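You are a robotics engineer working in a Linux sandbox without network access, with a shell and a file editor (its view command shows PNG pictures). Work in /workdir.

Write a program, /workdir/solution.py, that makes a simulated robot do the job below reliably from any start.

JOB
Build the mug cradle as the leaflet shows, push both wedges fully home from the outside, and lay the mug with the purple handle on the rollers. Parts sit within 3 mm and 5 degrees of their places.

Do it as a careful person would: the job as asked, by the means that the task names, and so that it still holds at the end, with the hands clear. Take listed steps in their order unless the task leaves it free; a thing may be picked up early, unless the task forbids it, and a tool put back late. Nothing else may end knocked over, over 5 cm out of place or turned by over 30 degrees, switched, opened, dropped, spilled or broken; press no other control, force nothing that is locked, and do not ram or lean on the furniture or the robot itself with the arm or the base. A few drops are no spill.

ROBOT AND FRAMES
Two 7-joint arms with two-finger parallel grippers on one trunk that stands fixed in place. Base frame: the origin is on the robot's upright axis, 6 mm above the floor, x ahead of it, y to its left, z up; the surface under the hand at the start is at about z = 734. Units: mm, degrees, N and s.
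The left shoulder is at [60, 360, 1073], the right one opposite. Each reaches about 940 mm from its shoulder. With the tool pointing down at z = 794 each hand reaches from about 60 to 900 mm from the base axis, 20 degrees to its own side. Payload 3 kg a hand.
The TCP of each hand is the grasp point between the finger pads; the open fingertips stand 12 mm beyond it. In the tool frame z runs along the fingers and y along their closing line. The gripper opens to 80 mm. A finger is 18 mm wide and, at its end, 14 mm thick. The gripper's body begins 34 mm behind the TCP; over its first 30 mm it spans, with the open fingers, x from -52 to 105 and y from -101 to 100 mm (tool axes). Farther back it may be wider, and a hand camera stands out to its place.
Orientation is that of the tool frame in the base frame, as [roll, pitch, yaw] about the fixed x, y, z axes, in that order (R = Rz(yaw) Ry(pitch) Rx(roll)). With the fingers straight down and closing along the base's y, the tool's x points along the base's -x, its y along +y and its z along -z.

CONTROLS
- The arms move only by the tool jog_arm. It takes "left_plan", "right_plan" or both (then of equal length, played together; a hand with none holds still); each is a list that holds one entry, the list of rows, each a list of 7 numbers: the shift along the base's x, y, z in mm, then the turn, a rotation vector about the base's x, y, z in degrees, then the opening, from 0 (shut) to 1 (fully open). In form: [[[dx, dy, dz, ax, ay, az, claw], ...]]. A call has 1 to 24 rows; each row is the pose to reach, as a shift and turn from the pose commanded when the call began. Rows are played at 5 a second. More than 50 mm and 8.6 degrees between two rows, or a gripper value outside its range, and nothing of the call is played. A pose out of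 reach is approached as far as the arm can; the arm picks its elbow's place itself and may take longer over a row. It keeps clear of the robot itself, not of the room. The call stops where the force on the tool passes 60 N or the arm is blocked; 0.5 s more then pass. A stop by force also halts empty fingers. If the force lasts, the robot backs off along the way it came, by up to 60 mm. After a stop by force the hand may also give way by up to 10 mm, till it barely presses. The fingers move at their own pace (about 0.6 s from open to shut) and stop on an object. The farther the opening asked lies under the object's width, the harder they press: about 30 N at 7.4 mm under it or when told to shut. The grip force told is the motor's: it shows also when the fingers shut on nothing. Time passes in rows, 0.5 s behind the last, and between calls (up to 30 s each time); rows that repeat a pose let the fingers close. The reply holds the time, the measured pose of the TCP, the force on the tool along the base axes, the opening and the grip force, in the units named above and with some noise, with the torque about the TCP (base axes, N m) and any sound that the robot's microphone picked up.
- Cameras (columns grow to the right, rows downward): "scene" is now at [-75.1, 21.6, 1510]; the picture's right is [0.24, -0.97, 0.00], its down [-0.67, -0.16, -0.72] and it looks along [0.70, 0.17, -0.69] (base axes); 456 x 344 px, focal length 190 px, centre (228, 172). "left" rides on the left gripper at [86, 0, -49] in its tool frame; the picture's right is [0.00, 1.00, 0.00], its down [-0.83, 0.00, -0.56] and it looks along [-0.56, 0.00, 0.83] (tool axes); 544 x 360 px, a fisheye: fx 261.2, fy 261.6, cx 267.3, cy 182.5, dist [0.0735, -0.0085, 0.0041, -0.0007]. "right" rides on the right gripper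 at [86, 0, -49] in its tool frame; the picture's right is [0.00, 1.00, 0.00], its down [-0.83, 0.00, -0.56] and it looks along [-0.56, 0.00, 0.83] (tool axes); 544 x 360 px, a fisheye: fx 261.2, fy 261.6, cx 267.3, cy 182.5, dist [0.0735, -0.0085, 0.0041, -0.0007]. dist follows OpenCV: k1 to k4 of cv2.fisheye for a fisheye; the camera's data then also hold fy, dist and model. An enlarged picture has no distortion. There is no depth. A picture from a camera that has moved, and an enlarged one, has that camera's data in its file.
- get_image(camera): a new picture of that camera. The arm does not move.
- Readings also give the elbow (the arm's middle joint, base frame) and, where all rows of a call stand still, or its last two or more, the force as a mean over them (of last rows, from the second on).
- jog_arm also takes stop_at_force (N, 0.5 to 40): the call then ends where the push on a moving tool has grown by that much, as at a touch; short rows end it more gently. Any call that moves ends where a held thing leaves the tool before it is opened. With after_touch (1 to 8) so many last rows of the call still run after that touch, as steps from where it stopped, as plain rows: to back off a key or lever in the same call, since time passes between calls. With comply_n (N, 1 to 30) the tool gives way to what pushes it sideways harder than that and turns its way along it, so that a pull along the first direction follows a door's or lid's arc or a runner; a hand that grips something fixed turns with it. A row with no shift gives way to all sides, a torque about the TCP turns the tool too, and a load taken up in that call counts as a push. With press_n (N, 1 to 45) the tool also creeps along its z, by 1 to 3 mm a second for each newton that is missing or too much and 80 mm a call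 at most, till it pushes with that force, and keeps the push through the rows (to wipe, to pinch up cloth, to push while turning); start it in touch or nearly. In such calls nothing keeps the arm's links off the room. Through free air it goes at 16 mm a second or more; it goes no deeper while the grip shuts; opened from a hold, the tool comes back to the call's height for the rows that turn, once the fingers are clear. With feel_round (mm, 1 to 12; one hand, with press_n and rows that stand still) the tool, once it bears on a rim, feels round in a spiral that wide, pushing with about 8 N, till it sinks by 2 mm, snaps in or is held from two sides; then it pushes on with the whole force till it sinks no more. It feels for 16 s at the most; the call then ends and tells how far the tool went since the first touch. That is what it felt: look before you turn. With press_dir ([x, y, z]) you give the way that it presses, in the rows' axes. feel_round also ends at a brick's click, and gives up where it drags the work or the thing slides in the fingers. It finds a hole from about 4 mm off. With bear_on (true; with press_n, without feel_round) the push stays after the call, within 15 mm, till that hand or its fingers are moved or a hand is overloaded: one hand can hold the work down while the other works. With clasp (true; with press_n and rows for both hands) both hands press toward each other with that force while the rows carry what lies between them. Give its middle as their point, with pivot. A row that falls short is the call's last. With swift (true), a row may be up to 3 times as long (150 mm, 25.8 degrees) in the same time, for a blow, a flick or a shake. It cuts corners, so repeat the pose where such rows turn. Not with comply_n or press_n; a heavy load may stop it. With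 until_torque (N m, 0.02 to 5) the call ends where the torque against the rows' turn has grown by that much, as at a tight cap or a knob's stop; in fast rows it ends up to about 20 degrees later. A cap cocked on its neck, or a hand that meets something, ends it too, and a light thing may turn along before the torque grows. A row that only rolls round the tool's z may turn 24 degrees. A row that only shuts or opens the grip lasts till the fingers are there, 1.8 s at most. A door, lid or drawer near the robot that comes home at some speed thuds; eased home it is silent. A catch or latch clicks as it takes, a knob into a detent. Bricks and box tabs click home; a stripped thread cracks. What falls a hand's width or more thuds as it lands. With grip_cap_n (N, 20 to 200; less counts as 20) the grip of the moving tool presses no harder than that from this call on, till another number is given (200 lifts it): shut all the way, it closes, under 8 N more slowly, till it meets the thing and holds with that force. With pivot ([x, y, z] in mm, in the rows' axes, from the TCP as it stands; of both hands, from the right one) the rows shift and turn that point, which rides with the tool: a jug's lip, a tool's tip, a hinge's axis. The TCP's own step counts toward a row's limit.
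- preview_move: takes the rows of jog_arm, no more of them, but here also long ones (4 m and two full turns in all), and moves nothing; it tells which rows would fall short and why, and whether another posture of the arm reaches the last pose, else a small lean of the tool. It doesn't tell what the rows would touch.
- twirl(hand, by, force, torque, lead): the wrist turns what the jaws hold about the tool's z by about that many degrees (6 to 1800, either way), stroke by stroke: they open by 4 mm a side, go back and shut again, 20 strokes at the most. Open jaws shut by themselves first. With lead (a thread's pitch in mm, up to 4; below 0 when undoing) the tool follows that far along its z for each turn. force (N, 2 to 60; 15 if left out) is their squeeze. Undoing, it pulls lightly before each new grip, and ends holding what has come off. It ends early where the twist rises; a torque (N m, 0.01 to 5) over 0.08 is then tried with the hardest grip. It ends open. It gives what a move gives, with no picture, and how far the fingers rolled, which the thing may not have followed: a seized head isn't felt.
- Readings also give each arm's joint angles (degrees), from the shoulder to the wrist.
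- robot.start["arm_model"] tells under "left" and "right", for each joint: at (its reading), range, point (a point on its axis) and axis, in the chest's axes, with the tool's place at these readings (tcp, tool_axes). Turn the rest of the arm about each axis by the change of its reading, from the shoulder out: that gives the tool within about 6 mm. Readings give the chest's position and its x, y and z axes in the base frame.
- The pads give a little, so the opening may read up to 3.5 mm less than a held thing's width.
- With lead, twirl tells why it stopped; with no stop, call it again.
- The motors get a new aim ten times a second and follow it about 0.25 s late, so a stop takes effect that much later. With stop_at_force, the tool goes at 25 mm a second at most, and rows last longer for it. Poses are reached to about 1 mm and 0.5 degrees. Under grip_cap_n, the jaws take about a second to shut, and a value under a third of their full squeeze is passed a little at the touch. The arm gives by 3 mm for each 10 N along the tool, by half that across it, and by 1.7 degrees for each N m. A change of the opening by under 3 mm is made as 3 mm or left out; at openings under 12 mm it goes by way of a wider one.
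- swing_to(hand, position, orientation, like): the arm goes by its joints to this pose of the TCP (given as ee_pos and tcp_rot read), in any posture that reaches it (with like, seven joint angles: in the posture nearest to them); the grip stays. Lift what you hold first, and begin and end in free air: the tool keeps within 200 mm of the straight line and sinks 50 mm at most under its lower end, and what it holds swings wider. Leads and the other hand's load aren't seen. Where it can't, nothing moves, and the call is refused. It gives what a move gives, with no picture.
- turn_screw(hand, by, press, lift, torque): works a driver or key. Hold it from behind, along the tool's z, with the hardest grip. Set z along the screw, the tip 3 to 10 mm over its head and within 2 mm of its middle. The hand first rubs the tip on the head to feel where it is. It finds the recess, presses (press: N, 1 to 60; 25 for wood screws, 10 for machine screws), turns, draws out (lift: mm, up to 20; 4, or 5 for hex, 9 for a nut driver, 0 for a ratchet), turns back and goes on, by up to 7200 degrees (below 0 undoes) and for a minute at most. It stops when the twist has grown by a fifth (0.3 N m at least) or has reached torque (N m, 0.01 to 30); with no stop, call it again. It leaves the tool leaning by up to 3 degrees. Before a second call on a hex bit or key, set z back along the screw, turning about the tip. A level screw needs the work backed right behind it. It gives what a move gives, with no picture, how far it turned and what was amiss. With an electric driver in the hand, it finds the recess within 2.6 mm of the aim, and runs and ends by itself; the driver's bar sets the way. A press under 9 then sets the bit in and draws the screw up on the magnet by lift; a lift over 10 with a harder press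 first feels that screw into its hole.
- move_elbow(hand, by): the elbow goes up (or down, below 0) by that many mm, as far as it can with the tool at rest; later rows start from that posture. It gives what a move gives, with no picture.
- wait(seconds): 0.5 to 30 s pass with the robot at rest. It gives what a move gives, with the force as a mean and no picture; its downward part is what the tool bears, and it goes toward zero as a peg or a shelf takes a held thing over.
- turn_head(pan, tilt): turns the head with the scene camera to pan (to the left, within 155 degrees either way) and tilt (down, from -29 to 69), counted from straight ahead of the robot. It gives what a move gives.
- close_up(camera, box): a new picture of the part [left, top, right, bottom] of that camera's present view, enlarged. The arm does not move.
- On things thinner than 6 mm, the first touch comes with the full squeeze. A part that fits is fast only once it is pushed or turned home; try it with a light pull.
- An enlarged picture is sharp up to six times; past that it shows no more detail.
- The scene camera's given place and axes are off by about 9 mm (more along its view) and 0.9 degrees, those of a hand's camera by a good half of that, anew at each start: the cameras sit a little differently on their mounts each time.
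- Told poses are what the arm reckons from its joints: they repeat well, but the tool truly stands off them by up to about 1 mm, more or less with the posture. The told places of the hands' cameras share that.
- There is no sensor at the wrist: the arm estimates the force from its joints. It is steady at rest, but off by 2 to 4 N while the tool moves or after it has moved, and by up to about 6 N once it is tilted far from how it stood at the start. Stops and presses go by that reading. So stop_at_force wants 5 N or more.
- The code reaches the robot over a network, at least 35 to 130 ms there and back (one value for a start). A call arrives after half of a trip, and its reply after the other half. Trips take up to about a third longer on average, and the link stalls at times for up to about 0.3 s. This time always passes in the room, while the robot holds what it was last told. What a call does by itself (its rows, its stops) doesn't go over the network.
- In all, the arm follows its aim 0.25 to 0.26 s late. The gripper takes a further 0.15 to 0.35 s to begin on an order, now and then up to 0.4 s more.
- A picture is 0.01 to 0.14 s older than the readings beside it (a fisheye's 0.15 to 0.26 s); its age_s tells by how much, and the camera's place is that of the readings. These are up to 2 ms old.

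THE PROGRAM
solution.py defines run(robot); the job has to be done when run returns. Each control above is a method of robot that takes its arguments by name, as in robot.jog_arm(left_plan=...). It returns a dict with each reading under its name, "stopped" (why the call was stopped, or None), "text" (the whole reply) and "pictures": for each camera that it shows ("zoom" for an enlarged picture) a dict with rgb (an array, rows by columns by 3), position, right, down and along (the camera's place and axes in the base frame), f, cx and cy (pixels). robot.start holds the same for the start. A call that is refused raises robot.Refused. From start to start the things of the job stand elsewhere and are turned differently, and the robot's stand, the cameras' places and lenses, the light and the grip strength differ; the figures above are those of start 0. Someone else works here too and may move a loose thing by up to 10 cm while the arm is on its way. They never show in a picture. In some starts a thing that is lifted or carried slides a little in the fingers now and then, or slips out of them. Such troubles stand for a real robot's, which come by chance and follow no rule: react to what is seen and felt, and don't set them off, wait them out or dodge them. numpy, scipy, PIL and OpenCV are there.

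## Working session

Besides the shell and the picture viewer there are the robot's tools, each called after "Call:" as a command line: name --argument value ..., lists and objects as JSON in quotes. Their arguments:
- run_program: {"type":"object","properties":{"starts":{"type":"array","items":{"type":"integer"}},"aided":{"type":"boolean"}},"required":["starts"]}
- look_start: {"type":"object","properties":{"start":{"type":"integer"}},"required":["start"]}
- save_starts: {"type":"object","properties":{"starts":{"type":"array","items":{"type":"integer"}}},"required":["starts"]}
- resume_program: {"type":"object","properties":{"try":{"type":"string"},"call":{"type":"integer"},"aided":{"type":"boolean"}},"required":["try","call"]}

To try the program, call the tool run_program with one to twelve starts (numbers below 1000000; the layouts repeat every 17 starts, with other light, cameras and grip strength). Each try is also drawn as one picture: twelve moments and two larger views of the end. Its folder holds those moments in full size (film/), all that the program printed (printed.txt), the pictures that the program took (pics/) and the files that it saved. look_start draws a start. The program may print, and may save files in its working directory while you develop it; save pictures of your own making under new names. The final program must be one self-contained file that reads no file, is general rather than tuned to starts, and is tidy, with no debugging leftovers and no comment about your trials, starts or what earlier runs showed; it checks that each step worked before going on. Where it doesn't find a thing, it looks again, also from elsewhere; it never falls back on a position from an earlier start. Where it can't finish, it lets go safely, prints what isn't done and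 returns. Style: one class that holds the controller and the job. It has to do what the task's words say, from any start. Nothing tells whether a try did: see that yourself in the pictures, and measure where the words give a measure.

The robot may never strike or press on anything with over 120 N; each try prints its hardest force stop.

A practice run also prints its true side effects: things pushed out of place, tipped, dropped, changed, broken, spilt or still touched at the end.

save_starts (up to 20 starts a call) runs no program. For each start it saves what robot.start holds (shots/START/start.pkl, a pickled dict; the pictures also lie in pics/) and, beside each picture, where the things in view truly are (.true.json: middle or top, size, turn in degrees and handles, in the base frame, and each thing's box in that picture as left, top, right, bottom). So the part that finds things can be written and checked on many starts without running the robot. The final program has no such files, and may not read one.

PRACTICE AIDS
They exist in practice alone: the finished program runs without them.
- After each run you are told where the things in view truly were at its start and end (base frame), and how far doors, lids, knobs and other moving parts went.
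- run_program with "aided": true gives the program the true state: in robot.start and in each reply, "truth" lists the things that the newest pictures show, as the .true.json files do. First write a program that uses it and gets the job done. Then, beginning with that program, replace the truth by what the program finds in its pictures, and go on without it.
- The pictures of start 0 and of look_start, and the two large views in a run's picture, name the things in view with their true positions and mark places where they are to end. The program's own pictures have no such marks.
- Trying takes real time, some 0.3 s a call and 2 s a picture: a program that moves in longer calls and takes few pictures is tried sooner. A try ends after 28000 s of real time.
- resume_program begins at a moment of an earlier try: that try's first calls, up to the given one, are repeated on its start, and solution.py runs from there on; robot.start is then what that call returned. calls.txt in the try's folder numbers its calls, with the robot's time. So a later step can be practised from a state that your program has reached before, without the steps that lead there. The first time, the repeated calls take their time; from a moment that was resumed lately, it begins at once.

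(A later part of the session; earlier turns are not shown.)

```bash
cd /workdir && cat src/g_*.py
```

```text
    # ------------------------------------------------------------ the places of the parts

    def list_seats(self):
        """The leaflet's steps. A part comes in from `way` (in the base's axes), is lined up `entry` before
        its place and let go `short` of it, and is watched by the other hand from `post`."""
        k, cheek_seats = self.base.scale, []

        def on_cheek(side, x, y, z):
            slot = cheek_seats[side > 0]
            return (slot.part.pose if slot.part else slot.place()) @ shift(x * k, y * k, z * k)

        def between_cheeks(x, z):
            left, right = (on_cheek(side, x, 0, z)[:3, 3] for side in (1, -1))
            return shift(*(left + right) / 2) @ turn(z=heading(left - right) - 90)

        def seat(name, kind, place, entry, post, variants=((turn(), 0),), short=-0.4, way=Z):
            return SimpleNamespace(name=name, kind=kind, place=place, way=way, entry=entry * k, short=short,
                                   post=post, variants=variants, part=None)

        sides = (("right", -1), ("left", 1))
        axle = NOTCH_FLOOR + AXLE_RADIUS
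        mug_axis = axle + np.sqrt((MUG_RADIUS + ROLLER_RADIUS) ** 2 - NOTCH_X ** 2)
        rolls = [(turn(z=yaw) @ turn(x=roll), abs(roll) / 30) for yaw, roll in grid([0, 180], span(36, 4.5))]
        cheek_seats += [seat(name + " cheek", "cheek", lambda s=s: self.base.pose @ shift(SLOT_X * k, s * SLOT_Y * k),
                             19, (85, 26, 330)) for name, s in sides]
        return [
            *cheek_seats,
            *(seat(name + " roller", "roller", lambda s=s: between_cheeks(s * NOTCH_X, axle) @ turn(z=90), 21,
                   (35, 35, 330), rolls, short=7) for name, s in (("rear", 1), ("front", -1))),
            seat("hand rest", "hand rest", lambda: between_cheeks(POST_X, POST_TOP) @ shift(z=(LEDGE - POST_TOP) * k),
                 33, (55, 26, 350), [(turn(), 0), (turn(z=180), 0)]),
            *(seat(name + " wedge", "wedge",
                   lambda s=s: on_cheek(s, POST_X, s * CHEEK_HALF, EYELET_Z - TONGUE / 2) @ turn(z=-90 * s),
                   28, (20, 18, 260), short=11, way=s * Y) for name, s in sides),
            seat("mug", "mug", lambda: between_cheeks(0, mug_axis) @ frame_of(Z, -X, -Y, [0, MUG_HEIGHT * k / 2, 0]),
                 16, (65, 35, 350))]

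    def way_in(self, seat, variant, distance):
        """A part's pose at a distance before its place."""
        return shift(*self.base.pose[:3, :3] @ seat.way * distance) @ seat.place() @ variant

    def nearest_place(self, part, seat, pose, short=0.0):
        pose = self.settled(part, pose)
        places = [self.way_in(seat, variant, short) for variant, _ in seat.variants]
        return pose, min(places, key=lambda place: norm(offset(place, pose)[3:]))

    def off_seat(self, part, seat, pose, short=0.0):
        """By how many mm and degrees a part in this pose misses its place."""
        pose, goal = self.nearest_place(part, seat, pose, short)
        return norm(centre(part, pose) - centre(part, goal)), norm(offset(goal, pose)[3:])

    # ------------------------------------------------------------ planning

    def free_places(self, part):
        """Poses in which the part might be laid on the board before the cradle, and what speaks against each."""
        spots = grid(np.linspace(self.board.front + 22, -110, 4), span(280, 40), np.arange(0, 360, 30))
        lays = [(resting(part, lay), cost) for lay, cost in part.lays]
        frames = np.array([self.board.pose @ shift(x, y) @ turn(z=yaw) for x, y, yaw in spots])
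        return (np.concatenate([frames @ lay for lay, _ in lays]),
                np.concatenate([np.abs(spots[:, 1]) / 1000 + cost for _, cost in lays]))

    def has_room(self, ground, part, pose):
        points = world_cloud(part, pose)
        foot = apply(inverse(self.board.pose), points[points[:, 2] < self.level + 3])
        return above(ground.wide, points) > -0.5 and foot[:, 0].min(initial=0) > self.board.front + 6

    def plan(self, part, seat, away_from=None):
        """The best way to take the part toward its seat: with one grip all the way, or else to a place
        on the board, if possible one from which one grip will do. With `away_from` it has to be such
        a place, well away from that point."""
        now, then = self.ground(part), self.ground(part, seat=seat)
        own, grips = (np.array([getattr(grip, key) for grip in part.grips]) for key in ("cost", "pose"))
        ways = [([self.way_in(seat, variant, distance) for distance in (seat.entry, seat.short + 2)], cost)
                for variant, cost in seat.variants]
        give = {hand: np.array([grip_costs(then, hand, part, way, own + cost, False) for way, cost in ways])
                for hand in SIDE}
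        take, best_give = take_costs(now, part), {hand: give[hand].min(0) for hand in SIDE}
        changes = np.where(np.eye(len(own)), 0, np.where(part.regrips, REGRIP + own[:, None], np.inf))

        def direct(pose):
            if part.name == "hand rest" and pose[2, 2] < 0:
                return copy_of(plan_turn(then, part, pose), action=self.turn_over)
            tips = tipping(part, pose, seat.place())[3::3]
            if any(above(then.fine, world_cloud(part, tip)) < 0 for tip in tips):
                return SimpleNamespace(cost=np.inf)
            onward = {hand: np.where(changes > 0, np.inf, best_give[hand]) for hand in SIDE}
            if tips and is_borne(then, part, tips[-1]):
                onward = {hand: changes + grip_costs(then, hand, part, tips[-1:], best_give[hand], False)
                          for hand in SIDE}
            plan = cheapest(then, part, [pose, *tips], {hand: onward[hand].min(1) for hand in SIDE}, True)
            last = onward[plan.hand][plan.index].argmin()
            return copy_of(plan, action=self.insert, last_grip=part.grips[last],
                           variant=seat.variants[give[plan.hand][:, last].argmin()][0])

        def least(costs):
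            totals = [strain(hand, places[:, None] @ grips[np.isfinite(c)]) + c[np.isfinite(c)]
                      for hand, c in costs.items()]
            return np.concatenate(totals, 1).min(1, initial=np.inf)

        best = direct(part.pose) if away_from is None else SimpleNamespace(cost=np.inf)
        if best.cost > DETOUR:
            places, extra = self.free_places(part)
            extra += np.where(norm(places[:, :3, 3] - part.pose[:3, 3]) < 50, 2, 0)
            if away_from is not None:
                extra += np.where(norm(places[:, :3, 3] - away_from) < 150, np.inf, 0)
            ahead = least({hand: (changes + best_give[hand]).min(1) for hand in SIDE})
            bounds = DETOUR + extra + least(take) + np.minimum(ahead, DEAD_END)
            for i in np.argsort(bounds)[:1500]:
                if bounds[i] >= best.cost - 0.3:
                    break
                if self.has_room(now, part, places[i]) and self.has_room(then, part, places[i]):
                    plan = copy_of(cheapest(now, part, [places[i]], take, False), action=self.lay_down)
                    if np.isfinite(plan.cost):
                        amiss = [direct(shift(3, 3 * way) @ places[i] @ turn(z=2 * way)).cost for way in (1, -1)]
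                        plan.cost += DETOUR + extra[i] + min(max(amiss), DEAD_END)
                        best = min(best, plan, key=lambda option: option.cost)
        return best

    def lies_on_base(self, part):
        points = apply(inverse(self.base.pose), world_cloud(part, part.pose)) / part.scale
        return (np.abs(points[:, :2]) < np.subtract(BASE_HALF, 6)).all(1).any()

    def plans(self, seat, wanted):
        """Lists of plans, the most pressing first: for parts that the growing cradle would shut in,
        for the wanted parts, and for parts that stand in the way of those. Grips go before drags."""
        last, loose = {s.kind: s for s in self.open_seats()}, self.loose_parts()

        def onward(part):
            if part.name == seat.kind:
                return self.plan(part, seat)
            return self.plan(part, last[part.name], away_from=self.base.pose[:3, 3])

        if not self.lies_on_base(wanted[0]):
            yield [onward(part) for part in loose if not can_take(self.ground(part, seat=last[part.name]), part)]
            yield [self.plan_drag(part) for part in loose
                   if len(part.drawn_to) < 4 and not can_take(self.ground(*loose, seat=last[part.name]), part)]
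        yield [onward(part) for part in wanted]
        yield [self.plan(other, last[other.name], part.pose[:3, 3]) for part in wanted for other in loose
               if other is not part and can_take(self.ground(part, other), part)]
        yield [self.plan_drag(part) for part in wanted]

    def plan_drag(self, part):
        """The hand, the touch and the shift that bring a part into the open."""
        ground, points = self.ground(part), world_cloud(part, part.pose)
        options, best = [], SimpleNamespace(part=part, cost=np.inf)
        for grips, directions, presses in (option for option in drags(ground, part) if option[0]):
            touched = copy_of(part, grips=grips, presses=presses)
            costs = take_costs(ground, touched, False)
            for way in (direction * length for direction in directions for length in DRAGS):
                path = [points + share * way for share in np.linspace(0, 1, 7)]
                caught = [np.mean(p[:, 2] < height_at(ground.fine, p) - 2) for p in path]
                x, y, _ = apply(inverse(self.board.pose), path[-1].mean(0))
                if max(caught) < caught[0] + 0.02 and (x > self.board.front + 10 or way[0] > 0):
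                    cost = np.hypot(x + 140, y / 4) / 40 + norm(way) / 30 + 20 * caught[-1]
                    cost += 3 * (not can_take(ground, copy_of(part, pose=shift(*way) @ part.pose)))
                    cost += 3 * sum(norm(points.mean(0) + way - goal) < 25 for goal in part.drawn_to)
                    options.append((cost, way, touched, costs))
        for cost, way, touched, costs in sorted(options, key=lambda option: option[0]):
            if cost + np.min(list(costs.values())) < best.cost:
                plan = cheapest(ground, touched, [shift(*way * s) @ part.pose for s in (1, 0.6, 0.3)], costs, False)
                plan = copy_of(plan, part=part, action=self.drag, way=way, presses=touched.presses)
                plan.cost += cost
                best = min(best, plan, key=lambda option: option.cost)
        return best

    # ------------------------------------------------------------ handling

    def recheck(self, hand, part):
        """Looks at the part from the hand that hovers over it, and finds it anew if it has moved."""
        view, seen = self.zoom(hand, centre(part, part.pose), part.radius + 12), copy_of(part, leeway=np.full(6, 2.0))
        others = [thing for thing in self.known() if thing is not part]
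        fit([view], [seen], others)
        moved = centre(part, seen.pose) - centre(part, part.pose)
        if seen.support < 0.55 or norm(moved) > 5 or norm(offset(part.pose, seen.pose)[3:]) > 5:
            self.lose(part)
            raise Setback(f"the {part.name} is no longer where it was")
        sight = centre(part, seen.pose) - eye(view)[:3, 3]
        part.pose = shift(*-sight * moved[2] / sight[2]) @ seen.pose

    def lose(self, part):
        """Forgets a part's pose, but not where to look for it first."""
        part.last_seen = centre(part, self.pose_of(part))
        part.pose = part.holder = None
        part.last_seen[2] = height_at(self.ground().fine, part.last_seen[None])[0] + part.colour_height
        self.overviews = []

    def take(self, hand, part, grip):
        if part.heavy or grip.end:
            self.park(OTHER[hand])
        self.jaws[hand] = grip.width + SLACK_TO_TAKE
        if not self.travel(hand, part.pose @ grip.pose @ shift(z=-HOVER)):
            grip.cost += 3
            raise Setback(f"the {hand} hand does not get to the {part.name}")
        self.recheck(hand, part)
        target = part.pose @ grip.pose
        self.move(hand, target @ shift(z=-28))
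        if not self.move(hand, target, stop_at_force=8):
            if norm(offset(target, self.tool(hand))[:3]) > 2.5:
                for other in part.grips:
                    other.cost += 3 * (lowest_point(part, other) < lowest_point(part, grip) + 1) + 3 * (other is grip)
                self.move(hand, target @ shift(z=-HOVER))
                self.lose(part)
                raise Setback(f"the fingers do not get round the {part.name}")
            self.move(hand, shift(z=1) @ self.aim[hand])
        self.set_jaws(hand, 0)
        part.pose, part.holder, part.grip, self.overviews = inverse(grip.pose), hand, grip, []
        if abs(self.state[hand + "_opening"] - grip.width) > 4:
            self.let_go(part)
            self.lose(part)
            raise Setback(f"the fingers did not close on the {part.name}")
        if not part.heavy:
            self.move(hand, shift(z=30) @ self.aim[hand], 12)
            self.watch_held(part, [hand])

    def let_go(self, part):
        hand = part.holder
        part.pose, part.holder = self.tool(hand) @ part.pose, None
        self.set_jaws(hand, min(80.0, self.state[hand + "_opening"] + SLACK_TO_LEAVE))
        self.move(hand, shift(z=45) @ self.aim[hand], 15)

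    def carry(self, part, pose):
        if not self.travel(part.holder, pose @ inverse(part.pose)):
            part.grip.cost += 3
            raise Setback(f"the {part.holder} hand does not get there")

    def ease(self, part, pose, **options):
        """Moves the held part slowly and straight to a pose."""
        return self.move(part.holder, pose @ inverse(part.pose), 8, **options)

    def fit_held(self, views, part):
        """Measures how the part sits in the fingers; it can slide and turn between them."""
        closing, tool = np.abs(part.pose[1, :3]), views[0].tools[part.holder]
        others = [thing for thing in self.known() if thing is not part]

        def fitted(pose, reach):
            held = copy_of(part, pose=pose, leeway=np.r_[5 - 4.5 * closing, 1 + 9 * closing] + 4 * part.heavy)
            fit(views, [held], others, (reach, 0.6 * reach, 1.2, 0.6))
            judge(views, held, others)
            return held

        options = [fitted(part.pose, 2), fitted(part.pose, 6)]
        if max(option.support for option in options) < 0.8:
            reach, poses = span(20, part.grain), [tool @ turn(y=swing) @ part.pose for swing in span(48, 4)]
            options += [fitted(inverse(tool) @ guess.pose, 3)
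                        for guess in likeliest(views, part, poses, grid(reach, [0], reach) @ tool[:3, :3].T, 3)]
        best = max(options, key=lambda option: option.score)
        if best.support < 0.5:
            raise Setback(f"the {part.name} cannot be made out in the fingers")
        part.pose = best.pose

    def watch_held(self, part, hands):
        """Looks whether the part has slid in the fingers, as far as these hands' cameras show it."""
< truncated lines 253-254 >
...)), part.radius + 20) for hand in hands], part)

    def cradle(self):
        """The base with the parts that are on it, as one thing."""
        members = [self.base, *(seat.part for seat in self.seats if seat.part)]
        frames = [inverse(self.base.pose) @ thing.pose for thing in members]
        shapes = [placed(t.shape, frame_of(*f[:3, :3].T, f[:3, 3] / t.scale)) for t, f in zip(members, frames)]
        return copy_of(self.base, shape=joined(*shapes), members=members, frames=frames,
                       leeway=np.array([5, 5, 0.02, 0.01, 0.01, 3]))

    def fit_cradle(self, views, *held):
        """Measures the base, the parts on it and a held part anew: the base stands loose, and the parts have play."""
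        cradle, others = self.cradle(), [thing for thing in self.known()[1:] if not thing.seat]
        options = [copy_of(cradle), copy_of(cradle)]
        for option, reach in zip(options, (3, 10)):
            fit(views, [option], others, (reach, 0.5 * reach, 1.5, 0.8))
        cradle = max(options, key=lambda option: option.support)
        if cradle.support < 0.45:
            raise Setback("the cradle is no longer as it was")
        self.base.pose, fitted = cradle.pose, [copy_of(cradle, shape=self.base.shape)]
        for part, frame in zip(cradle.members[1:], cradle.frames[1:]):
            part.pose, place = self.nearest_place(part, part.seat, cradle.pose @ frame)
            fitted.append(copy_of(part, anchor=place, leeway=np.array([0.3, 0.3, 0.2, 0.4, 0.4, 0.4])))
        for part in held:
            self.fit_held(views, part)
            fitted.append(copy_of(part, leeway=np.full(6, 0.5)))
        fit(views, fitted, [thing for thing in others if not thing.holder], (2, 1.2, 0.8, 0.5))
        for thing, seen in zip([*cradle.members, *held], fitted):
            thing.pose, thing.support = seen.pose, seen.support

    def lower(self, part):
        """Lets the held part sink until it rests on what is under it."""
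        hand, ground, tool = part.holder, self.ground(), self.aim[part.holder]
        sink = min(above(ground.fine, world_cloud(part, tool @ part.pose)),
                   headroom(ground, hand, tool, part.grip.width))
        self.move(hand, shift(z=-sink) @ tool, stop_at_force=6)

    def put_down(self, part, place):
        self.carry(part, shift(z=25) @ place)
        self.watch_held(part, [part.holder])
        self.lower(part)
        self.let_go(part)
        self.lose(part)

    def lay_down(self, plan):
        if self.has_room(self.ground(), plan.part, plan.place):
            self.put_down(plan.part, plan.place)
        else:
            self.set_aside(plan.part)

    def turn_over(self, plan):
        part, plan.rounds = plan.part, 0
        tools = [pose @ inverse(part.pose) for pose in plan.poses]
        if not (self.move(plan.hand, tools[0]) and self.play(plan.hand, tools[1:19])
                and self.play(plan.hand, tools[19:])):
            self.watch_held(part, [plan.hand])
            raise Setback("it could not be turned over")
        self.let_go(part)
        self.lose(part)
        part.last_seen = centre(part, plan.place)

    def measure(self, part):
        """Looks at a part on or near the cradle from both hands; returns its pose."""
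        views = [self.zoom(hand, centre(part, self.pose_of(part)), part.radius + 38) for hand in SIDE]
        self.fit_cradle(views, *[part] * bool(part.holder))
        return self.pose_of(part)

    def enter(self, part, seat, variant):
        """Lines the held part up and leads it in; backs out again if it does not get there."""
        for _ in range(3):
            self.ease(part, self.way_in(seat, variant, seat.entry))
            if norm(offset(self.measure(part), self.way_in(seat, variant, seat.entry))) < 2:
                break
        self.ease(part, self.way_in(seat, variant, seat.entry - 2.5))
        before = self.aim[part.holder]
        self.ease(part, self.way_in(seat, variant, seat.short), stop_at_force=7)
        try:
            miss, twist = self.off_seat(part, seat, self.measure(part), seat.short)
        except Setback:
            miss = twist = np.inf
        if miss > 2 or twist > 4:
            self.move(part.holder, shift(*self.base.pose[:3, :3] @ seat.way * 6) @ before, 8)
        return miss <= 2 and twist <= 4

    def push_home(self, wedge, seat):
        """Pushes a wedge in with one finger while the other one backs the tenon."""
        k, hand_costs = wedge.scale, dict.fromkeys(SIDE, 0.0)
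        width = (WEDGE_HEAD + 2 * CHEEK_HALF) * k
        grips = pinches([width / 2 - WEDGE_HEAD * k, 0, 14 * k], X, -Z, width, 4, span(30, 10))
        plan = cheapest(self.ground(wedge), copy_of(wedge, grips=grips), [seat.place()], hand_costs, True)
        if np.isinf(plan.cost):
            raise Setback("no hand gets to it to push it home")
        target = seat.place() @ plan.grip.pose
        self.jaws[plan.hand] = width + 40
        self.travel(plan.hand, shift(z=25) @ target)
        if self.move(plan.hand, target, stop_at_force=6):
            self.set_jaws(plan.hand, 0)
            wedge.pose = self.way_in(seat, turn(), max(self.state[plan.hand + "_opening"] - width, 0))
            self.set_jaws(plan.hand, width + 40)
        self.move(plan.hand, shift(z=45) @ target, 15)

    def drag(self, plan):
        """Shifts a part that no grip gets at into the open, with the shut fingertips; its neighbours may move along."""
        part, hand = plan.part, plan.hand
        touch, middle = part.pose @ plan.grip.pose, world_cloud(part, part.pose).mean(0)
        part.drawn_to = [*part.drawn_to, middle + plan.way]
        self.jaws[hand] = 0
        if self.travel(hand, shift(z=15) @ touch):
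            self.move(hand, shift(z=-7 * plan.presses) @ touch, 3, stop_at_force=5)
            self.move(hand, shift(z=-1.5 * plan.presses) @ self.aim[hand])
            self.move(hand, shift(*plan.way) @ self.aim[hand], 8, stop_at_force=15)
            self.move(hand, shift(z=30) @ self.aim[hand], 10)
        for other in self.loose_parts():
            if norm(centre(other, other.pose) - middle) < part.radius + other.radius:
                self.lose(other)

    def regrip(self, part, grip, lay):
        """Lets the mug down, lying like `lay`, and swings the hand round its handle without leaving it."""
        hand, pose = part.holder, self.pose_of(part)
        if angle(pose[2, :3], lay[2, :3]) > 6 or not is_borne(self.ground(), part, pose):
            self.carry(part, shift(z=25) @ self.nearest_free_place(part, [(lay, 0)]))
        self.lower(part)
        pose = self.pose_of(part)
        self.set_jaws(hand, grip.width + SLACK_TO_LEAVE)
        self.move(hand, pose @ grip.pose, stop_at_force=15)
        part.pose, part.grip = inverse(self.tool(hand)) @ pose, grip
        self.set_jaws(hand, 0)

    def approach(self, part, seat, variant):
        """Carries a part over the cradle, and lets it down once the other hand has seen where that stands."""
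        watcher = OTHER[part.holder]
        entry, inside, outside = (self.way_in(seat, variant, d) for d in (seat.entry, seat.short, seat.entry + 16))
        over = shift(z=16) @ outside
        self.carry(part, over)
        self.face(watcher, world_cloud(part, entry)[::4], *seat.post,
                  clear_of=[pose @ inverse(part.pose) for pose in (entry, inside, shift(z=45) @ inside, outside, over)])
        self.fit_cradle([self.zoom(watcher, self.base.pose[:3, 3] + 35 * Z, 165)])
        self.watch_held(part, SIDE)
        self.carry(part, self.way_in(seat, variant, seat.entry + 16))

    def insert(self, plan):
        part, hand, seat, variant = plan.part, plan.hand, plan.seat, plan.variant
        tips = tipping(part, self.pose_of(part), seat.place())
        if tips and not self.play(hand, [pose @ inverse(part.pose) for pose in tips]):
            self.watch_held(part, [hand])
        if part.heavy and norm(turn_of(part.pose @ plan.last_grip.pose)) > 4:
            self.regrip(part, plan.last_grip, seat.place())
        self.approach(part, seat, variant)
        for _ in range(4):
            self.measure(part)
            if self.enter(part, seat, variant):
                break
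        else:
            raise Setback("it does not go in")
        self.let_go(part)
        part.pose = shift(z=-seat.short * seat.way[2]) @ part.pose
        self.finish(part, seat)

    def finish(self, part, seat):
        if seat.kind == "wedge":
            self.push_home(part, seat)
        part.seat, seat.part = seat, part
        self.measure(part)
        if not self.holds(seat, 0.5):
            raise Setback("it does not sit in its place")

    def holds(self, seat, least_support):
        """Whether a part, just measured, sits in its place. If not, its step counts as not done."""
        part = seat.part
        miss, twist = self.off_seat(part, seat, part.pose)
        if part.support < least_support or miss > 2.5 or twist > 4:
            part.seat = seat.part = None
            if part.support < 0.75:
                self.lose(part)
        return seat.part is not None

    def survey(self):
        """Looks the cradle over, wherever it stands now; tells whether all its parts sit in their places.
        The rollers cannot be seen under the mug, but its place tells theirs."""
        for radius, swing in ((165, 0), (260, 0), (165, 25), (260, -25)):
            views = self.look_round(self.base.pose[:3, 3] + 35 * Z, radius, swing)
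            cradle, reach = self.cradle(), span(radius - 150, 4)
            found = likeliest(views, cradle, [cradle.pose @ turn(z=yaw) for yaw in span(45, 3)],
                              grid(reach, reach, [0]), 3)
            for guess in [cradle, *found]:
                fit(views, [guess])
            best = max([cradle, *found], key=lambda guess: guess.support)
            if best.support > 0.55:
                for thing, frame in zip(cradle.members, cradle.frames):
                    thing.pose = best.pose @ frame
                self.fit_cradle(views)
                covered = {"roller"} if self.seats[-1].part else set()
                return all([self.holds(seat, 0.35) for seat in self.seats if seat.part and seat.kind not in covered])
        raise Setback("the cradle cannot be made out")

    def nearest_free_place(self, part, lays):
        """Where a held part can be laid with its grip. A lying mug must not be able to roll off the board's front."""
        hand, ground, pose = part.holder, self.ground(), self.pose_of(part)
        places, costs = self.free_places(copy_of(part, lays=lays))
        tools = places @ inverse(part.pose)
        costs += strain(hand, tools) + norm(places[:, :3, 3] - pose[:3, 3]) / 200
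        costs += 10 * part.heavy * np.abs(places[:, 1, 2])
        for i in np.argsort(costs)[:np.isfinite(costs).sum()]:
            if (self.has_room(ground, part, places[i])
                    and headroom(ground, hand, tools[i], part.grip.width + SLACK_TO_LEAVE) > -3):
                return places[i]
        raise Setback(f"there is no room to lay the {part.name} down")

    def set_aside(self, part):
        self.put_down(part, self.nearest_free_place(part, [*part.lays, (self.pose_of(part), 10)]))

    # ------------------------------------------------------------ the job

    def advance(self, seat):
        """Takes the next step toward filling a seat."""
        for part in self.things:
            if part.holder and part.plan.seat is seat and part.plan.rounds > 0:
                return self.carry_out(part.plan)
            if part.holder:
                self.set_aside(part)
        self.find_missing(seat.kind)
        own = [part for part in self.loose_parts() if part.name == seat.kind]
        for part in own:
            miss, twist = self.off_seat(part, seat, part.pose)
            if (miss < 20 and twist < 15) if seat.kind == "wedge" else (miss < 2.5 and twist < 4):
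                self.face("left", part.pose[None, :3, 3], *seat.post)
                return self.finish(part, seat)
        wanted = [part for part in self.loose_parts() if self.lies_on_base(part)] or own
        for plans in self.plans(seat, wanted):
            if plans := [plan for plan in plans if np.isfinite(plan.cost)]:
                plan = min(plans, key=lambda p: p.cost + norm(p.part.pose[:3, 3] - seat.place()[:3, 3]) / 200)
                if plan.action == self.drag:
                    return self.drag(plan)
                plan.part.plan = copy_of(plan, seat=seat, rounds=4 if plan.part.heavy else 2)
                self.take(plan.hand, plan.part, plan.grip)
                return self.carry_out(plan.part.plan)
        for part in wanted:
            self.lose(part)
        raise Setback(f"there is no way to take the {wanted[0].name}")

    def carry_out(self, plan):
        plan.rounds -= 1
        plan.action(plan)

    def mount(self, seat):
        """Works on a seat until it is filled, or until an earlier one has come undone."""
        in_order, setbacks = True, []
        for _ in range(16):
            try:
                if not in_order:
                    self.survey()
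                    in_order = True
                if seat.part or seat is not self.open_seats()[0]:
                    return
                self.advance(seat)
                if seat.part:
                    return
            except Setback as setback:
                print(f"{seat.name}: {setback}")
                in_order, setbacks = False, [*setbacks, str(setback)]
                if setbacks.count(str(setback)) > 3:
                    break
        raise Setback(f"the {seat.name} could not be put in place")

    def loose_parts(self):
        kinds = {seat.kind for seat in self.open_seats()}
        return [part for part in self.known() if part.name in kinds and not part.seat]

    def open_seats(self):
        return [seat for seat in self.seats if not seat.part]

    def withdraw(self):
        """Lays down whatever the hands still hold, and takes them clear."""
        for hand in SIDE:
            for _ in range(3):
                with suppress(Setback):
                    if self.load(hand):
                        self.set_aside(self.load(hand))
                    self.park(hand)
                    break

    def build(self):
        try:
            self.take_stock()
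            self.seats = self.list_seats()
            for _ in range(2 * len(self.seats)):
                if not self.open_seats() and self.survey():
                    break
                self.mount(self.open_seats()[0])
        except Setback as setback:
            print(setback)
        self.withdraw()
        undone = [seat.name for seat in self.open_seats()] if self.seats else ["all steps"]
        print("Not done: " + ", ".join(undone) if undone else "The cradle is built and the mug lies on it.")


def run(robot):
    CradleBuilder(robot).build()
```

```bash
cd /workdir && cat src/f_ctl.py src/d_arm.py
```

```text
# ---------------------------------------------------------------- the controller and the job

class Setback(Exception):
    """A step did not work out."""


class CradleBuilder:
    def __init__(self, robot):
        self.robot, self.state = robot, robot.start
        self.aim = {hand: self.tool(hand) for hand in SIDE}
        self.jaws = dict.fromkeys(SIDE, 80.0)
        self.cameras = {}
        for hand in SIDE:
            camera = SimpleNamespace(name=hand, error=np.zeros(6), leeway=np.array([5, 5, 6, 0.6, 0.6, 0.6]),
                                     shake=np.array([0.4, 0.4, 0.4, 0.04, 0.04, 0.04]))
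            camera.whole_view = make_view(robot.start["pictures"][hand], camera)
            camera.mount = inverse(self.tool(hand)) @ camera.whole_view.told
            self.cameras[hand] = camera
        self.level = TABLE_LEVEL + BOARD_THICK
        self.base = self.board = None
        self.things, self.seats, self.overviews = [], [], []

    # ------------------------------------------------------------ moving

    def tool(self, hand):
        axes = Rotation.from_euler("xyz", self.state[hand + "_tcp_rot"], degrees=True).as_matrix()
        return frame_of(*axes.T, self.state[hand + "_ee_pos"])

    def known(self):
        return [thing for thing in self.things if thing.pose is not None]

    def load(self, hand):
        return next((thing for thing in self.things if thing.holder == hand), None)

    def pose_of(self, thing):
        return self.tool(thing.holder) @ thing.pose if thing.holder else thing.pose

    def ground(self, *without, seat=None):
        """Height charts of what is on the table: as it is now, or as it will be when it is a seat's turn."""
        earlier = list(takewhile(lambda s: s is not seat, self.open_seats())) if seat else []
        samples, gone = {thing.name: thing for thing in self.things}, {s.kind for s in earlier}
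        staying = [t for t in self.known()
                   if not t.holder and (t.seat or t.name not in gone) and all(t is not w for w in without)]
        return ground_of(staying + [copy_of(samples[s.kind], pose=s.place()) for s in earlier],
                         self.level - BOARD_THICK)

    def play(self, hand, poses, **options):
        """Sends a hand through the poses in one call; tells whether it arrived."""
        begin = self.aim[hand]
        rows = [np.r_[pose[:3, 3] - begin[:3, 3], turn_of(pose @ inverse(begin)), self.jaws[hand] / 80].tolist()
                for pose in poses]
        try:
            self.state = self.robot.jog_arm(**{hand + "_plan": [rows]}, **options)
        except self.robot.Refused as refusal:
            raise Setback(f"a move of the {hand} hand was refused: {refusal}") from refusal
        cut_short = bool(self.state["stopped"]) or "out of reach" in self.state["text"]
        if not self.state["stopped"] and not is_near(poses[-1], self.tool(hand)):
            self.state = self.robot.wait(seconds=1.5)
        arrived = not self.state["stopped"] and is_near(poses[-1], self.tool(hand))
        held_back = not cut_short and norm(self.state[hand + "_ft_force"]) > 10
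        self.aim[hand] = displaced(poses[-1], offset(poses[-1], self.tool(hand))
                                   * (0 if held_back else 0.3 if arrived else 1))
        for part in self.things:
            if part.holder and self.state[part.holder + "_opening"] < max(part.grip.width - 5, 2):
                self.lose(part)
                raise Setback(f"the {part.name} has slipped out of the fingers")
        return arrived

    def move(self, hand, end, pace=45, **options):
        for _ in range(4):
            poses = route(hand, self.aim[hand], end, pace)
            if len(poses) < 24:
                return self.play(hand, [*poses, end], **options)
            if not self.play(hand, poses[:20], **options) and self.state["stopped"]:
                break
        return False

    def set_jaws(self, hand, opening):
        self.jaws[hand] = opening
        self.play(hand, [self.aim[hand]] * 3)

    def fly(self, hand, end, make_room=True):
        """Takes a hand, with what it holds, up, over everything and down to a pose."""
        ground, load, path = self.ground(), self.load(hand), [self.aim[hand], *route(hand, self.aim[hand], end, 12)]
        level = max(pose[2, 3] + 18 - min(headroom(ground, hand, pose, self.state[hand + "_opening"]),
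                                          above(ground.wide, world_cloud(load, pose @ load.pose)) if load else np.inf)
                    for pose in path)
        up, over = (shift(z=max(0, level - pose[2, 3])) @ pose for pose in (self.aim[hand], end))
        if make_room and arm_gap(hand, [up, *route(hand, up, over, 25), end], [self.aim[OTHER[hand]]]) < 10:
            self.park(OTHER[hand])
        arrived = True
        for stop in (up, over, end):
            if norm(offset(self.aim[hand], stop)) > 1.5:
                arrived = self.move(hand, stop, 25 if load else 45)
                if self.state["stopped"]:
                    raise Setback(f"the {hand} hand was stopped on its way")
        return arrived

    def travel(self, hand, end, make_room=True):
        """Flies a hand to a pose. An empty one whose arm has wound itself up comes again by way of its park."""
        arrived = self.fly(hand, end, make_room)
        if not self.load(hand) and abs(self.state[hand + "_joint angles"][2]) > (75 if arrived else 35):
            self.park(hand)
            arrived = self.fly(hand, end, make_room)
        return arrived

    def park(self, hand):
        """Takes a hand out of the way, and sets its elbow upright. A loaded hand stays over the board."""
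        if self.load(hand):
            spot = apply(self.board.pose, [-120, 300 * SIDE[hand], 170])
            self.fly(hand, frame_of(*self.aim[hand][:3, :3].T, spot), make_room=False)
            return
        self.fly(hand, tool_pose([420, 500 * SIDE[hand], self.level + 280], -30 * SIDE[hand]), make_room=False)
        if abs(self.state[hand + "_joint angles"][2]) > 8:
            with suppress(self.robot.Refused):
                self.state = self.robot.swing_to(hand=hand, position=self.state[hand + "_ee_pos"],
                                                 orientation=self.state[hand + "_tcp_rot"], like=PARK_POSTURE)
                self.aim[hand] = self.tool(hand)

    # ------------------------------------------------------------ looking

    def picture(self, hand, box=None):
        reply = self.robot.close_up(camera=hand, box=box) if box else self.robot.get_image(camera=hand)
        view = make_view(reply["pictures"]["zoom" if box else hand], self.cameras[hand])
        view.tools = {arm: self.tool(arm) for arm in SIDE}
        view.screens = [s for arm in SIDE for s in hand_screens(view.tools[arm], self.state[arm + "_opening"])]
        return view

    def zoom(self, hand, point, radius):
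        """An enlarged picture of what lies within `radius` of a point."""
        view = self.cameras[hand].whole_view
        view.told = self.tool(hand) @ self.cameras[hand].mount
        middle = np.clip(project(view, point), 20, view.size - 20)
        half = radius * view.focal[0] / norm(point - view.told[:3, 3])
        corners = np.clip([middle - half, middle + half], 0, view.size)
        return self.picture(hand, np.int32(corners).ravel().tolist())

    def face(self, hand, points, azimuth, elevation, distance, clear_of=None):
        """Brings a hand's camera to a free place near the one asked for, from which the points can be seen.
        The azimuth counts from the robot's front toward the hand's own side. The other hand makes room,
        unless `clear_of` lists poses that it is to take."""
        options = grid(azimuth + span(75, 15), [18, 26, 35, 45, 55, 65, 78],
                       distance * np.array([0.8, 1, 1.2, 1.45, 1.75]))
        eyes = points.mean(0) + [d * apply(turn(z=-SIDE[hand] * a) @ turn(y=e), -X) for a, e, d in options]
        poses = np.array([tool_pose(place, -SIDE[hand] * a, 58 - e) @ shift(*-self.cameras[hand].mount[:3, 3])
                          for place, (a, e, _) in zip(eyes, options)])
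        costs = np.abs(options - [azimuth, elevation, distance]) @ [1 / 25, 1 / 15, 1 / 70] + strain(hand, poses) / 4
        screens = [(t.shape, t.pose, t.scale) for t in self.known() if not t.holder]
        screens += hand_screens(clear_of[0], self.state[OTHER[hand] + "_opening"]) if clear_of else []
        ground, best = self.ground(), (np.inf, None)
        for i in np.argsort(costs):
            if costs[i] >= best[0]:
                break
            if (poses[i][2, 3] > self.level + 150 and headroom(ground, hand, poses[i], 80) > 20
                    and (not clear_of or arm_gap(hand, [poses[i]], clear_of) > 20)):
                best = min(best, (costs[i] + 8 * hidden(eyes[i], points, screens).mean(), i))
        if best[1] is None:
            raise Setback(f"the {hand} hand has no place to look from")
        self.jaws[hand] = 80.0
        self.travel(hand, poses[best[1]], make_room=not clear_of)

    def look_round(self, spot, radius, swing=0):
        """Views of a spot by the nearer of the free hands: one from above and two from the sides."""
        hand = min((arm for arm in SIDE if not self.load(arm)), key=lambda arm: norm(spot - shoulder(arm)))
        ahead, views = swing - SIDE[hand] * heading(spot - shoulder(hand)), []
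        for azimuth, elevation in ((0, 78), (-35, 45), (45, 45)):
            self.face(hand, spot + np.c_[circle(8) * min(radius / 3, 40), np.zeros(8)], ahead + azimuth, elevation,
                      max(270, 1.6 * radius))
            views.append(self.zoom(hand, spot, radius))
        return views

    def overlook(self, turn_number):
        """Whole pictures of the table from both hands; each turn looks from other places."""
        x, y, yaw = [(610, 230, 0), (660, 300, 55), (560, 190, -15)][turn_number % 3]
        for hand in sorted(SIDE, key=lambda arm: SIDE[arm] * self.aim[arm][1, 3]):
            if not self.load(hand):
                self.jaws[hand] = 80.0
                self.travel(hand, tool_pose([x, y * SIDE[hand], self.level + 320], -yaw * SIDE[hand], -4))
                self.overviews.append(self.picture(hand))

    def examine(self, thing, spot, swing=0):
        """Searches for the thing round a spot from close by; tells whether it is there."""
        views = self.look_round(spot, thing.radius + thing.spread + 8, swing)
        best = search(views, thing, spot, self.ground(), self.known())
        if best.score > thing.least_score:
            thing.pose = self.settled(thing, best.pose)
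        return thing.pose is not None

    def settled(self, thing, pose):
        """The pose set down on the board or the table if it all but rests there; a roller's z is turned up."""
        if thing.name == "roller":
            pose = pose @ turn(x=heading([pose[2, 2], -pose[2, 1]]))
        gaps = self.level - np.array([0, BOARD_THICK]) + (resting(thing, pose) - pose)[2, 3]
        return shift(z=gaps[np.abs(gaps) < 2.5].sum()) @ pose

    def find(self, thing):
        """Looks for a thing where it last was, then all over the table, and again from other places."""
        for turn_number, swing in enumerate((0, 25, -25)):
            if thing.last_seen is not None and self.examine(thing, thing.last_seen, swing):
                return
            if turn_number or not self.overviews:
                self.overlook(turn_number)
            for spot in patches(self.overviews, thing, self.ground(), self.known(), 2 + turn_number):
                if self.examine(thing, spot, swing):
                    return
        raise Setback(f"the {thing.name} is nowhere to be seen")

    # ------------------------------------------------------------ taking stock

    def centre_camera(self, hand):
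        """Measures where a hand's camera sits from the finger pads that it sees; returns views and pads."""
        camera, errors = self.cameras[hand], grid(span(13, 1), span(13, 1), span(22, 2))
        camera.error = np.zeros(6)
        views = [copy_of(self.picture(hand, [left, 215, left + 130, 345]), screens=[]) for left in (312, 95)]
        pads = [make_thing("pad", pad_shape(side), pose=shift(y=side * self.state[hand + "_opening"] / 2),
                           holder=hand, leeway=np.array([0.05, 0.15, 0.05, 0.02, 0.02, 0.02])) for side in FINGERS]
        scores, tries = sum(on_edges(view, pad, -errors @ view.told[:3, :3].T) for view, pad in zip(views, pads)), []
        for error in errors[np.argsort(-scores)[:6]]:
            camera.error, fitted = np.r_[error, 0, 0, 0], [copy_of(pad) for pad in pads]
            fit(views, fitted, reaches=(3, 1.5, 0.8, 0.4), calibrate=True)
            tries.append((min(pad.support for pad in fitted), camera.error))
        camera.error = max(tries, key=lambda entry: entry[0])[1]
        return views, pads

    def calibrate(self, hand, base, pad_views, pads):
        """Fits a hand's camera, the base and the kit's size to new views; returns the base and the views."""
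        views, camera, tries = [], self.cameras[hand], []
        for place in ((-5, 65, 380), (80, 50, 310), (25, 38, 330)):
            self.face(hand, base.pose[None, :3, 3], *place)
            views.append(self.zoom(hand, base.pose[:3, 3], 150))
            if place[1] > 45:
                self.overviews.append(self.picture(hand))
        error = camera.error
        for guess in guesses(views, base, base.pose[:3, 3], self.level + span(24, 4), 4):
            camera.error = error
            fit(views + pad_views, [guess, *pads], reaches=(9, 7, 5, 3, 1.5, 0.8), calibrate=True, rescale=True)
            tries.append((guess, camera.error))
        base, camera.error = max(tries, key=lambda entry: entry[0].support)
        return base, views

    def find_base(self):
        spots = grid(np.mean(WORK_AREA[0]) + span(180, 90), span(360, 90))
        for turn_number in range(3):
            self.overlook(turn_number)
            (left_views, left_pads), (right_views, right_pads) = (self.centre_camera(hand) for hand in SIDE)
            base = make_base()
            base = max((guesses(self.overviews[-2:], base, spot, self.level + span(16, 8), 1)[0] for spot in spots),
                       key=lambda guess: guess.score)
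            base, from_left = self.calibrate("left", base, left_views, left_pads)
            base, from_right = self.calibrate("right", base, right_views, right_pads)
            fit(from_left + from_right + left_views + right_views, [base, *left_pads, *right_pads],
                calibrate=True, rescale=True)
            if base.support > 0.65:
                return base
        raise Setback("the cradle's base is nowhere to be seen")

    def board_reach(self, outward, distances, places):
        """How far the board reaches from the base's middle: to where its grey gives way to the table's wood."""
        flat = distances[:, None, None] * outward + places[:, None] * np.abs(np.cross(outward, Z))
        points = apply(self.base.pose, flat - BASE_HEIGHT * self.base.scale * Z)
        steps = []
        for view in self.overviews:
            pixels = project(view, points)
            warmth = np.log(read_at(view.rgb, pixels) + 4) @ [0.6, 0.4, -1]
            steps.append(np.median(np.gradient(warmth, axis=0) * within(view, pixels), axis=1))
        return distances[np.convolve(np.sum(steps, 0), np.hanning(7), "same").argmax()]

    def take_stock(self):
        self.base = self.find_base()
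        k, pose = self.base.scale, self.base.pose
        self.level = pose[2, 3] - BASE_HEIGHT * k
        front = self.board_reach(-X, np.arange(170.0, 240), span(300, 10))
        left, right = (self.board_reach(way, np.arange(330.0, 450), span(110, 10) - 60) for way in (Y, -Y))
        self.board = make_thing("board", painted(box(-front, 125, -right, left, -BOARD_THICK, 0), WHITE),
                                pose=pose @ shift(z=-BASE_HEIGHT * k), front=-front)
        leaflet = make_thing("leaflet", painted(box(165, 400, -350, 350, 0, 260), WHITE), pose=self.board.pose)
        self.things = [self.base, self.board, leaflet]
        rack, cheeks = make_rack(k), [make_cheek(k), make_cheek(k)]
        self.find(rack)
        for cheek, place in zip(cheeks, rack.places):
            cheek.pose = rack.pose @ shift(*place)
        self.things += [make_thing(rack.name, rack.solid, k, pose=rack.pose), *cheeks]
        for make in (make_mug, make_rest, make_roller, make_roller, make_wedge, make_wedge):
            self.things.append(make(k))
        self.find_missing()

    def find_missing(self, needed=None):
        """Looks for all that is missing. Parts that are not needed yet may come to light later."""
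        for thing in self.things:
            if thing.pose is None:
                with suppress(*[Setback] * (thing.name != needed)):
                    self.find(thing)

# ---------------------------------------------------------------- the arms

SIDE = {"left": 1, "right": -1}
OTHER = {"left": "right", "right": "left"}
DOWN = frame_of(-X, Y, -Z)
HAND, FINGERS = hand_shape(), {side: finger_shape(side) for side in (1, -1)}
HAND_CLOUD, FINGER_CLOUD = cloud(HAND, 14), cloud(FINGERS[1], 5)
WRIST_CLOUD = np.concatenate([np.c_[circle(24) * np.sin(a), np.full(24, -np.cos(a))] * 85 for a in (0.2, 0.6, 1, 1.4)])
HAND_BALLS = [(0, 70, -70, 52), (0, -70, -70, 52), (0, 0, -70, 60), (0, 35, -10, 32), (0, -35, -10, 32),
              (88, 0, -68, 36), (0, 0, -140, 60), (0, 0, -215, 65), (0, 0, -270, 55)]  # x, y, z, radius
PARK_POSTURE = [-17, -27, 0, 150, 0, 57, -50]
CHART_CORNER, CHART_CELL = np.array([240.0, -750.0]), 1.5


def tool_pose(point, yaw=0.0, tilt=0.0, roll=0.0):
    """The tool pointing down, its camera toward -x; `tilt` swings the fingertips toward x."""
    return shift(*point) @ turn(z=yaw) @ turn(y=-tilt) @ turn(x=roll) @ DOWN


def shoulder(hand):
    return np.array([60.0, 360.0 * SIDE[hand], 1073.0])


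def wrapped(hand, twist):
    """A twist against the line from the shoulder, counted the way round that the last joint can turn."""
    return SIDE[hand] * ((SIDE[hand] * twist + 225) % 360 - 225)


def wrist(hand, poses):
    """For tool poses: where the wrist is when it trails toward the shoulder, and the last joint's twist."""
    flange = poses[..., :3, 3] - 207 * poses[..., :3, 2]
    aside = unit(np.einsum("...ij,...i->...j", poses[..., :3, :2], shoulder(hand) - flange))
    twist = wrapped(hand, np.degrees(np.arctan2(aside[..., 1], aside[..., 0])))
    return flange + 88 * np.einsum("...ij,...j->...i", poses[..., :3, :2], aside), twist


def hand_screens(pose, opening):
    return [(HAND, pose, 1.0)] + [(FINGERS[side], pose @ shift(y=side * opening / 2), 1.0) for side in FINGERS]


def strain(hand, poses):
    """How awkward tool poses are for an arm; infinite where it cannot take them."""
    place, twist = wrist(hand, poses)
    arm, twist = place - shoulder(hand), SIDE[hand] * twist
    lean = np.degrees(np.arccos(np.clip(-poses[..., 2, 2], -1, 1)))
    forearm = 12 + 2.75 * np.sqrt(np.maximum(719 - norm(arm), 0))
    bend = np.degrees(np.arccos((unit(arm) * poses[..., :3, 2]).sum(-1).clip(-1, 1))) - forearm
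    able = (norm(arm) < 716) & (lean < 62) & (bend > -15) & (twist > 0.6 * lean - 190) & (twist < 105 - 0.2 * lean)
    stretch = np.interp(norm(arm), [690, 709, 716], [0, 1, 5])
    return np.where(able, (lean / 45) ** 2 + ((twist + 40) / 130) ** 2 + stretch, np.inf)


def route(hand, begin, end, pace):
    """Poses up to `pace` mm apart that lead straight to `end`, turning the way round that the wrist can."""
    def terms(pose):
        swing = unit(np.cross(-Z, pose[:3, 2])) * angle(-Z, pose[:3, 2])
        bearing = heading(pose[:3, 3] - shoulder(hand))
        return np.r_[pose[:3, 3], swing, bearing + wrapped(hand, heading(-(turn(*-swing) @ pose)[:3, 0]) - bearing)]
    way = terms(end) - terms(begin)
    count = int(max(norm(way[:3]) / pace, (norm(way[3:6]) + abs(way[6])) / 8)) + 1
    return [shift(*t[:3]) @ turn(*t[3:6]) @ turn(z=t[6]) @ DOWN
            for t in np.linspace(terms(begin), terms(end), count + 1)[1:]]


def arm_gap(hand, poses, other_poses):
    """The least room between a hand with its forearm and the other hand with its, over all these poses."""
    def balls(arm, tools):
        tools = np.array(tools)
        joint = wrist(arm, tools)[0]
        back = unit(shoulder(arm) + 250 * Z - joint)
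        middles = [tools[:, :3] @ [*ball[:3], 1] for ball in HAND_BALLS] + [joint + back * d for d in (0, 110, 220)]
        return np.concatenate(middles), np.repeat([ball[3] for ball in HAND_BALLS] + [105, 105, 85], len(tools))
    (first, first_radii), (second, second_radii) = balls(hand, poses), balls(OTHER[hand], other_poses)
    return (norm(first[:, None] - second) - first_radii[:, None] - second_radii).min()


def ground_of(things, table):
    """Height charts of the things on the table: `fine` with 2 mm of room round them, `wide` with 10 mm."""
    chart = np.full((640, 1000), table, np.float32)
    faces = [face for t in things
             for face in apply(t.pose, t.solid.triangles[t.solid.facing @ t.pose[2, :3] > 0.1] * t.scale)]
    for face in sorted(faces, key=lambda corners: corners[:, 2].max()):
        corners = np.int32((face[:, 1::-1] - CHART_CORNER[::-1]) / CHART_CELL * 16)
        cv2.fillConvexPoly(chart, corners, max(table, float(face[:, 2].max())), shift=4)
    return SimpleNamespace(fine=cv2.dilate(chart, cv2.getStructuringElement(cv2.MORPH_CROSS, (3, 3))),
                           wide=cv2.dilate(chart, cv2.getStructuringElement(cv2.MORPH_ELLIPSE, (13, 13))))


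def height_at(chart, points):
    cells = np.int32((points[:, :2] - CHART_CORNER) / CHART_CELL + 0.5)
    return chart.take(np.ravel_multi_index(cells.T, chart.shape, mode="clip"))


def above(chart, points):
    return (points[:, 2] - height_at(chart, points)).min()


def finger_cloud(pose, opening):
    finger = FINGER_CLOUD + [0, opening / 2, 0]
    return apply(pose, np.concatenate([finger, finger * [1, -1, 1]]))


def headroom(ground, hand, pose, opening):
    """How far a hand may sink from a pose before it comes too near to anything."""
    return min(above(ground.fine, finger_cloud(pose, opening)) - 0.4,
               above(ground.wide, np.concatenate([apply(pose, HAND_CLOUD), WRIST_CLOUD + wrist(hand, pose)[0]])) - 3.5)
```

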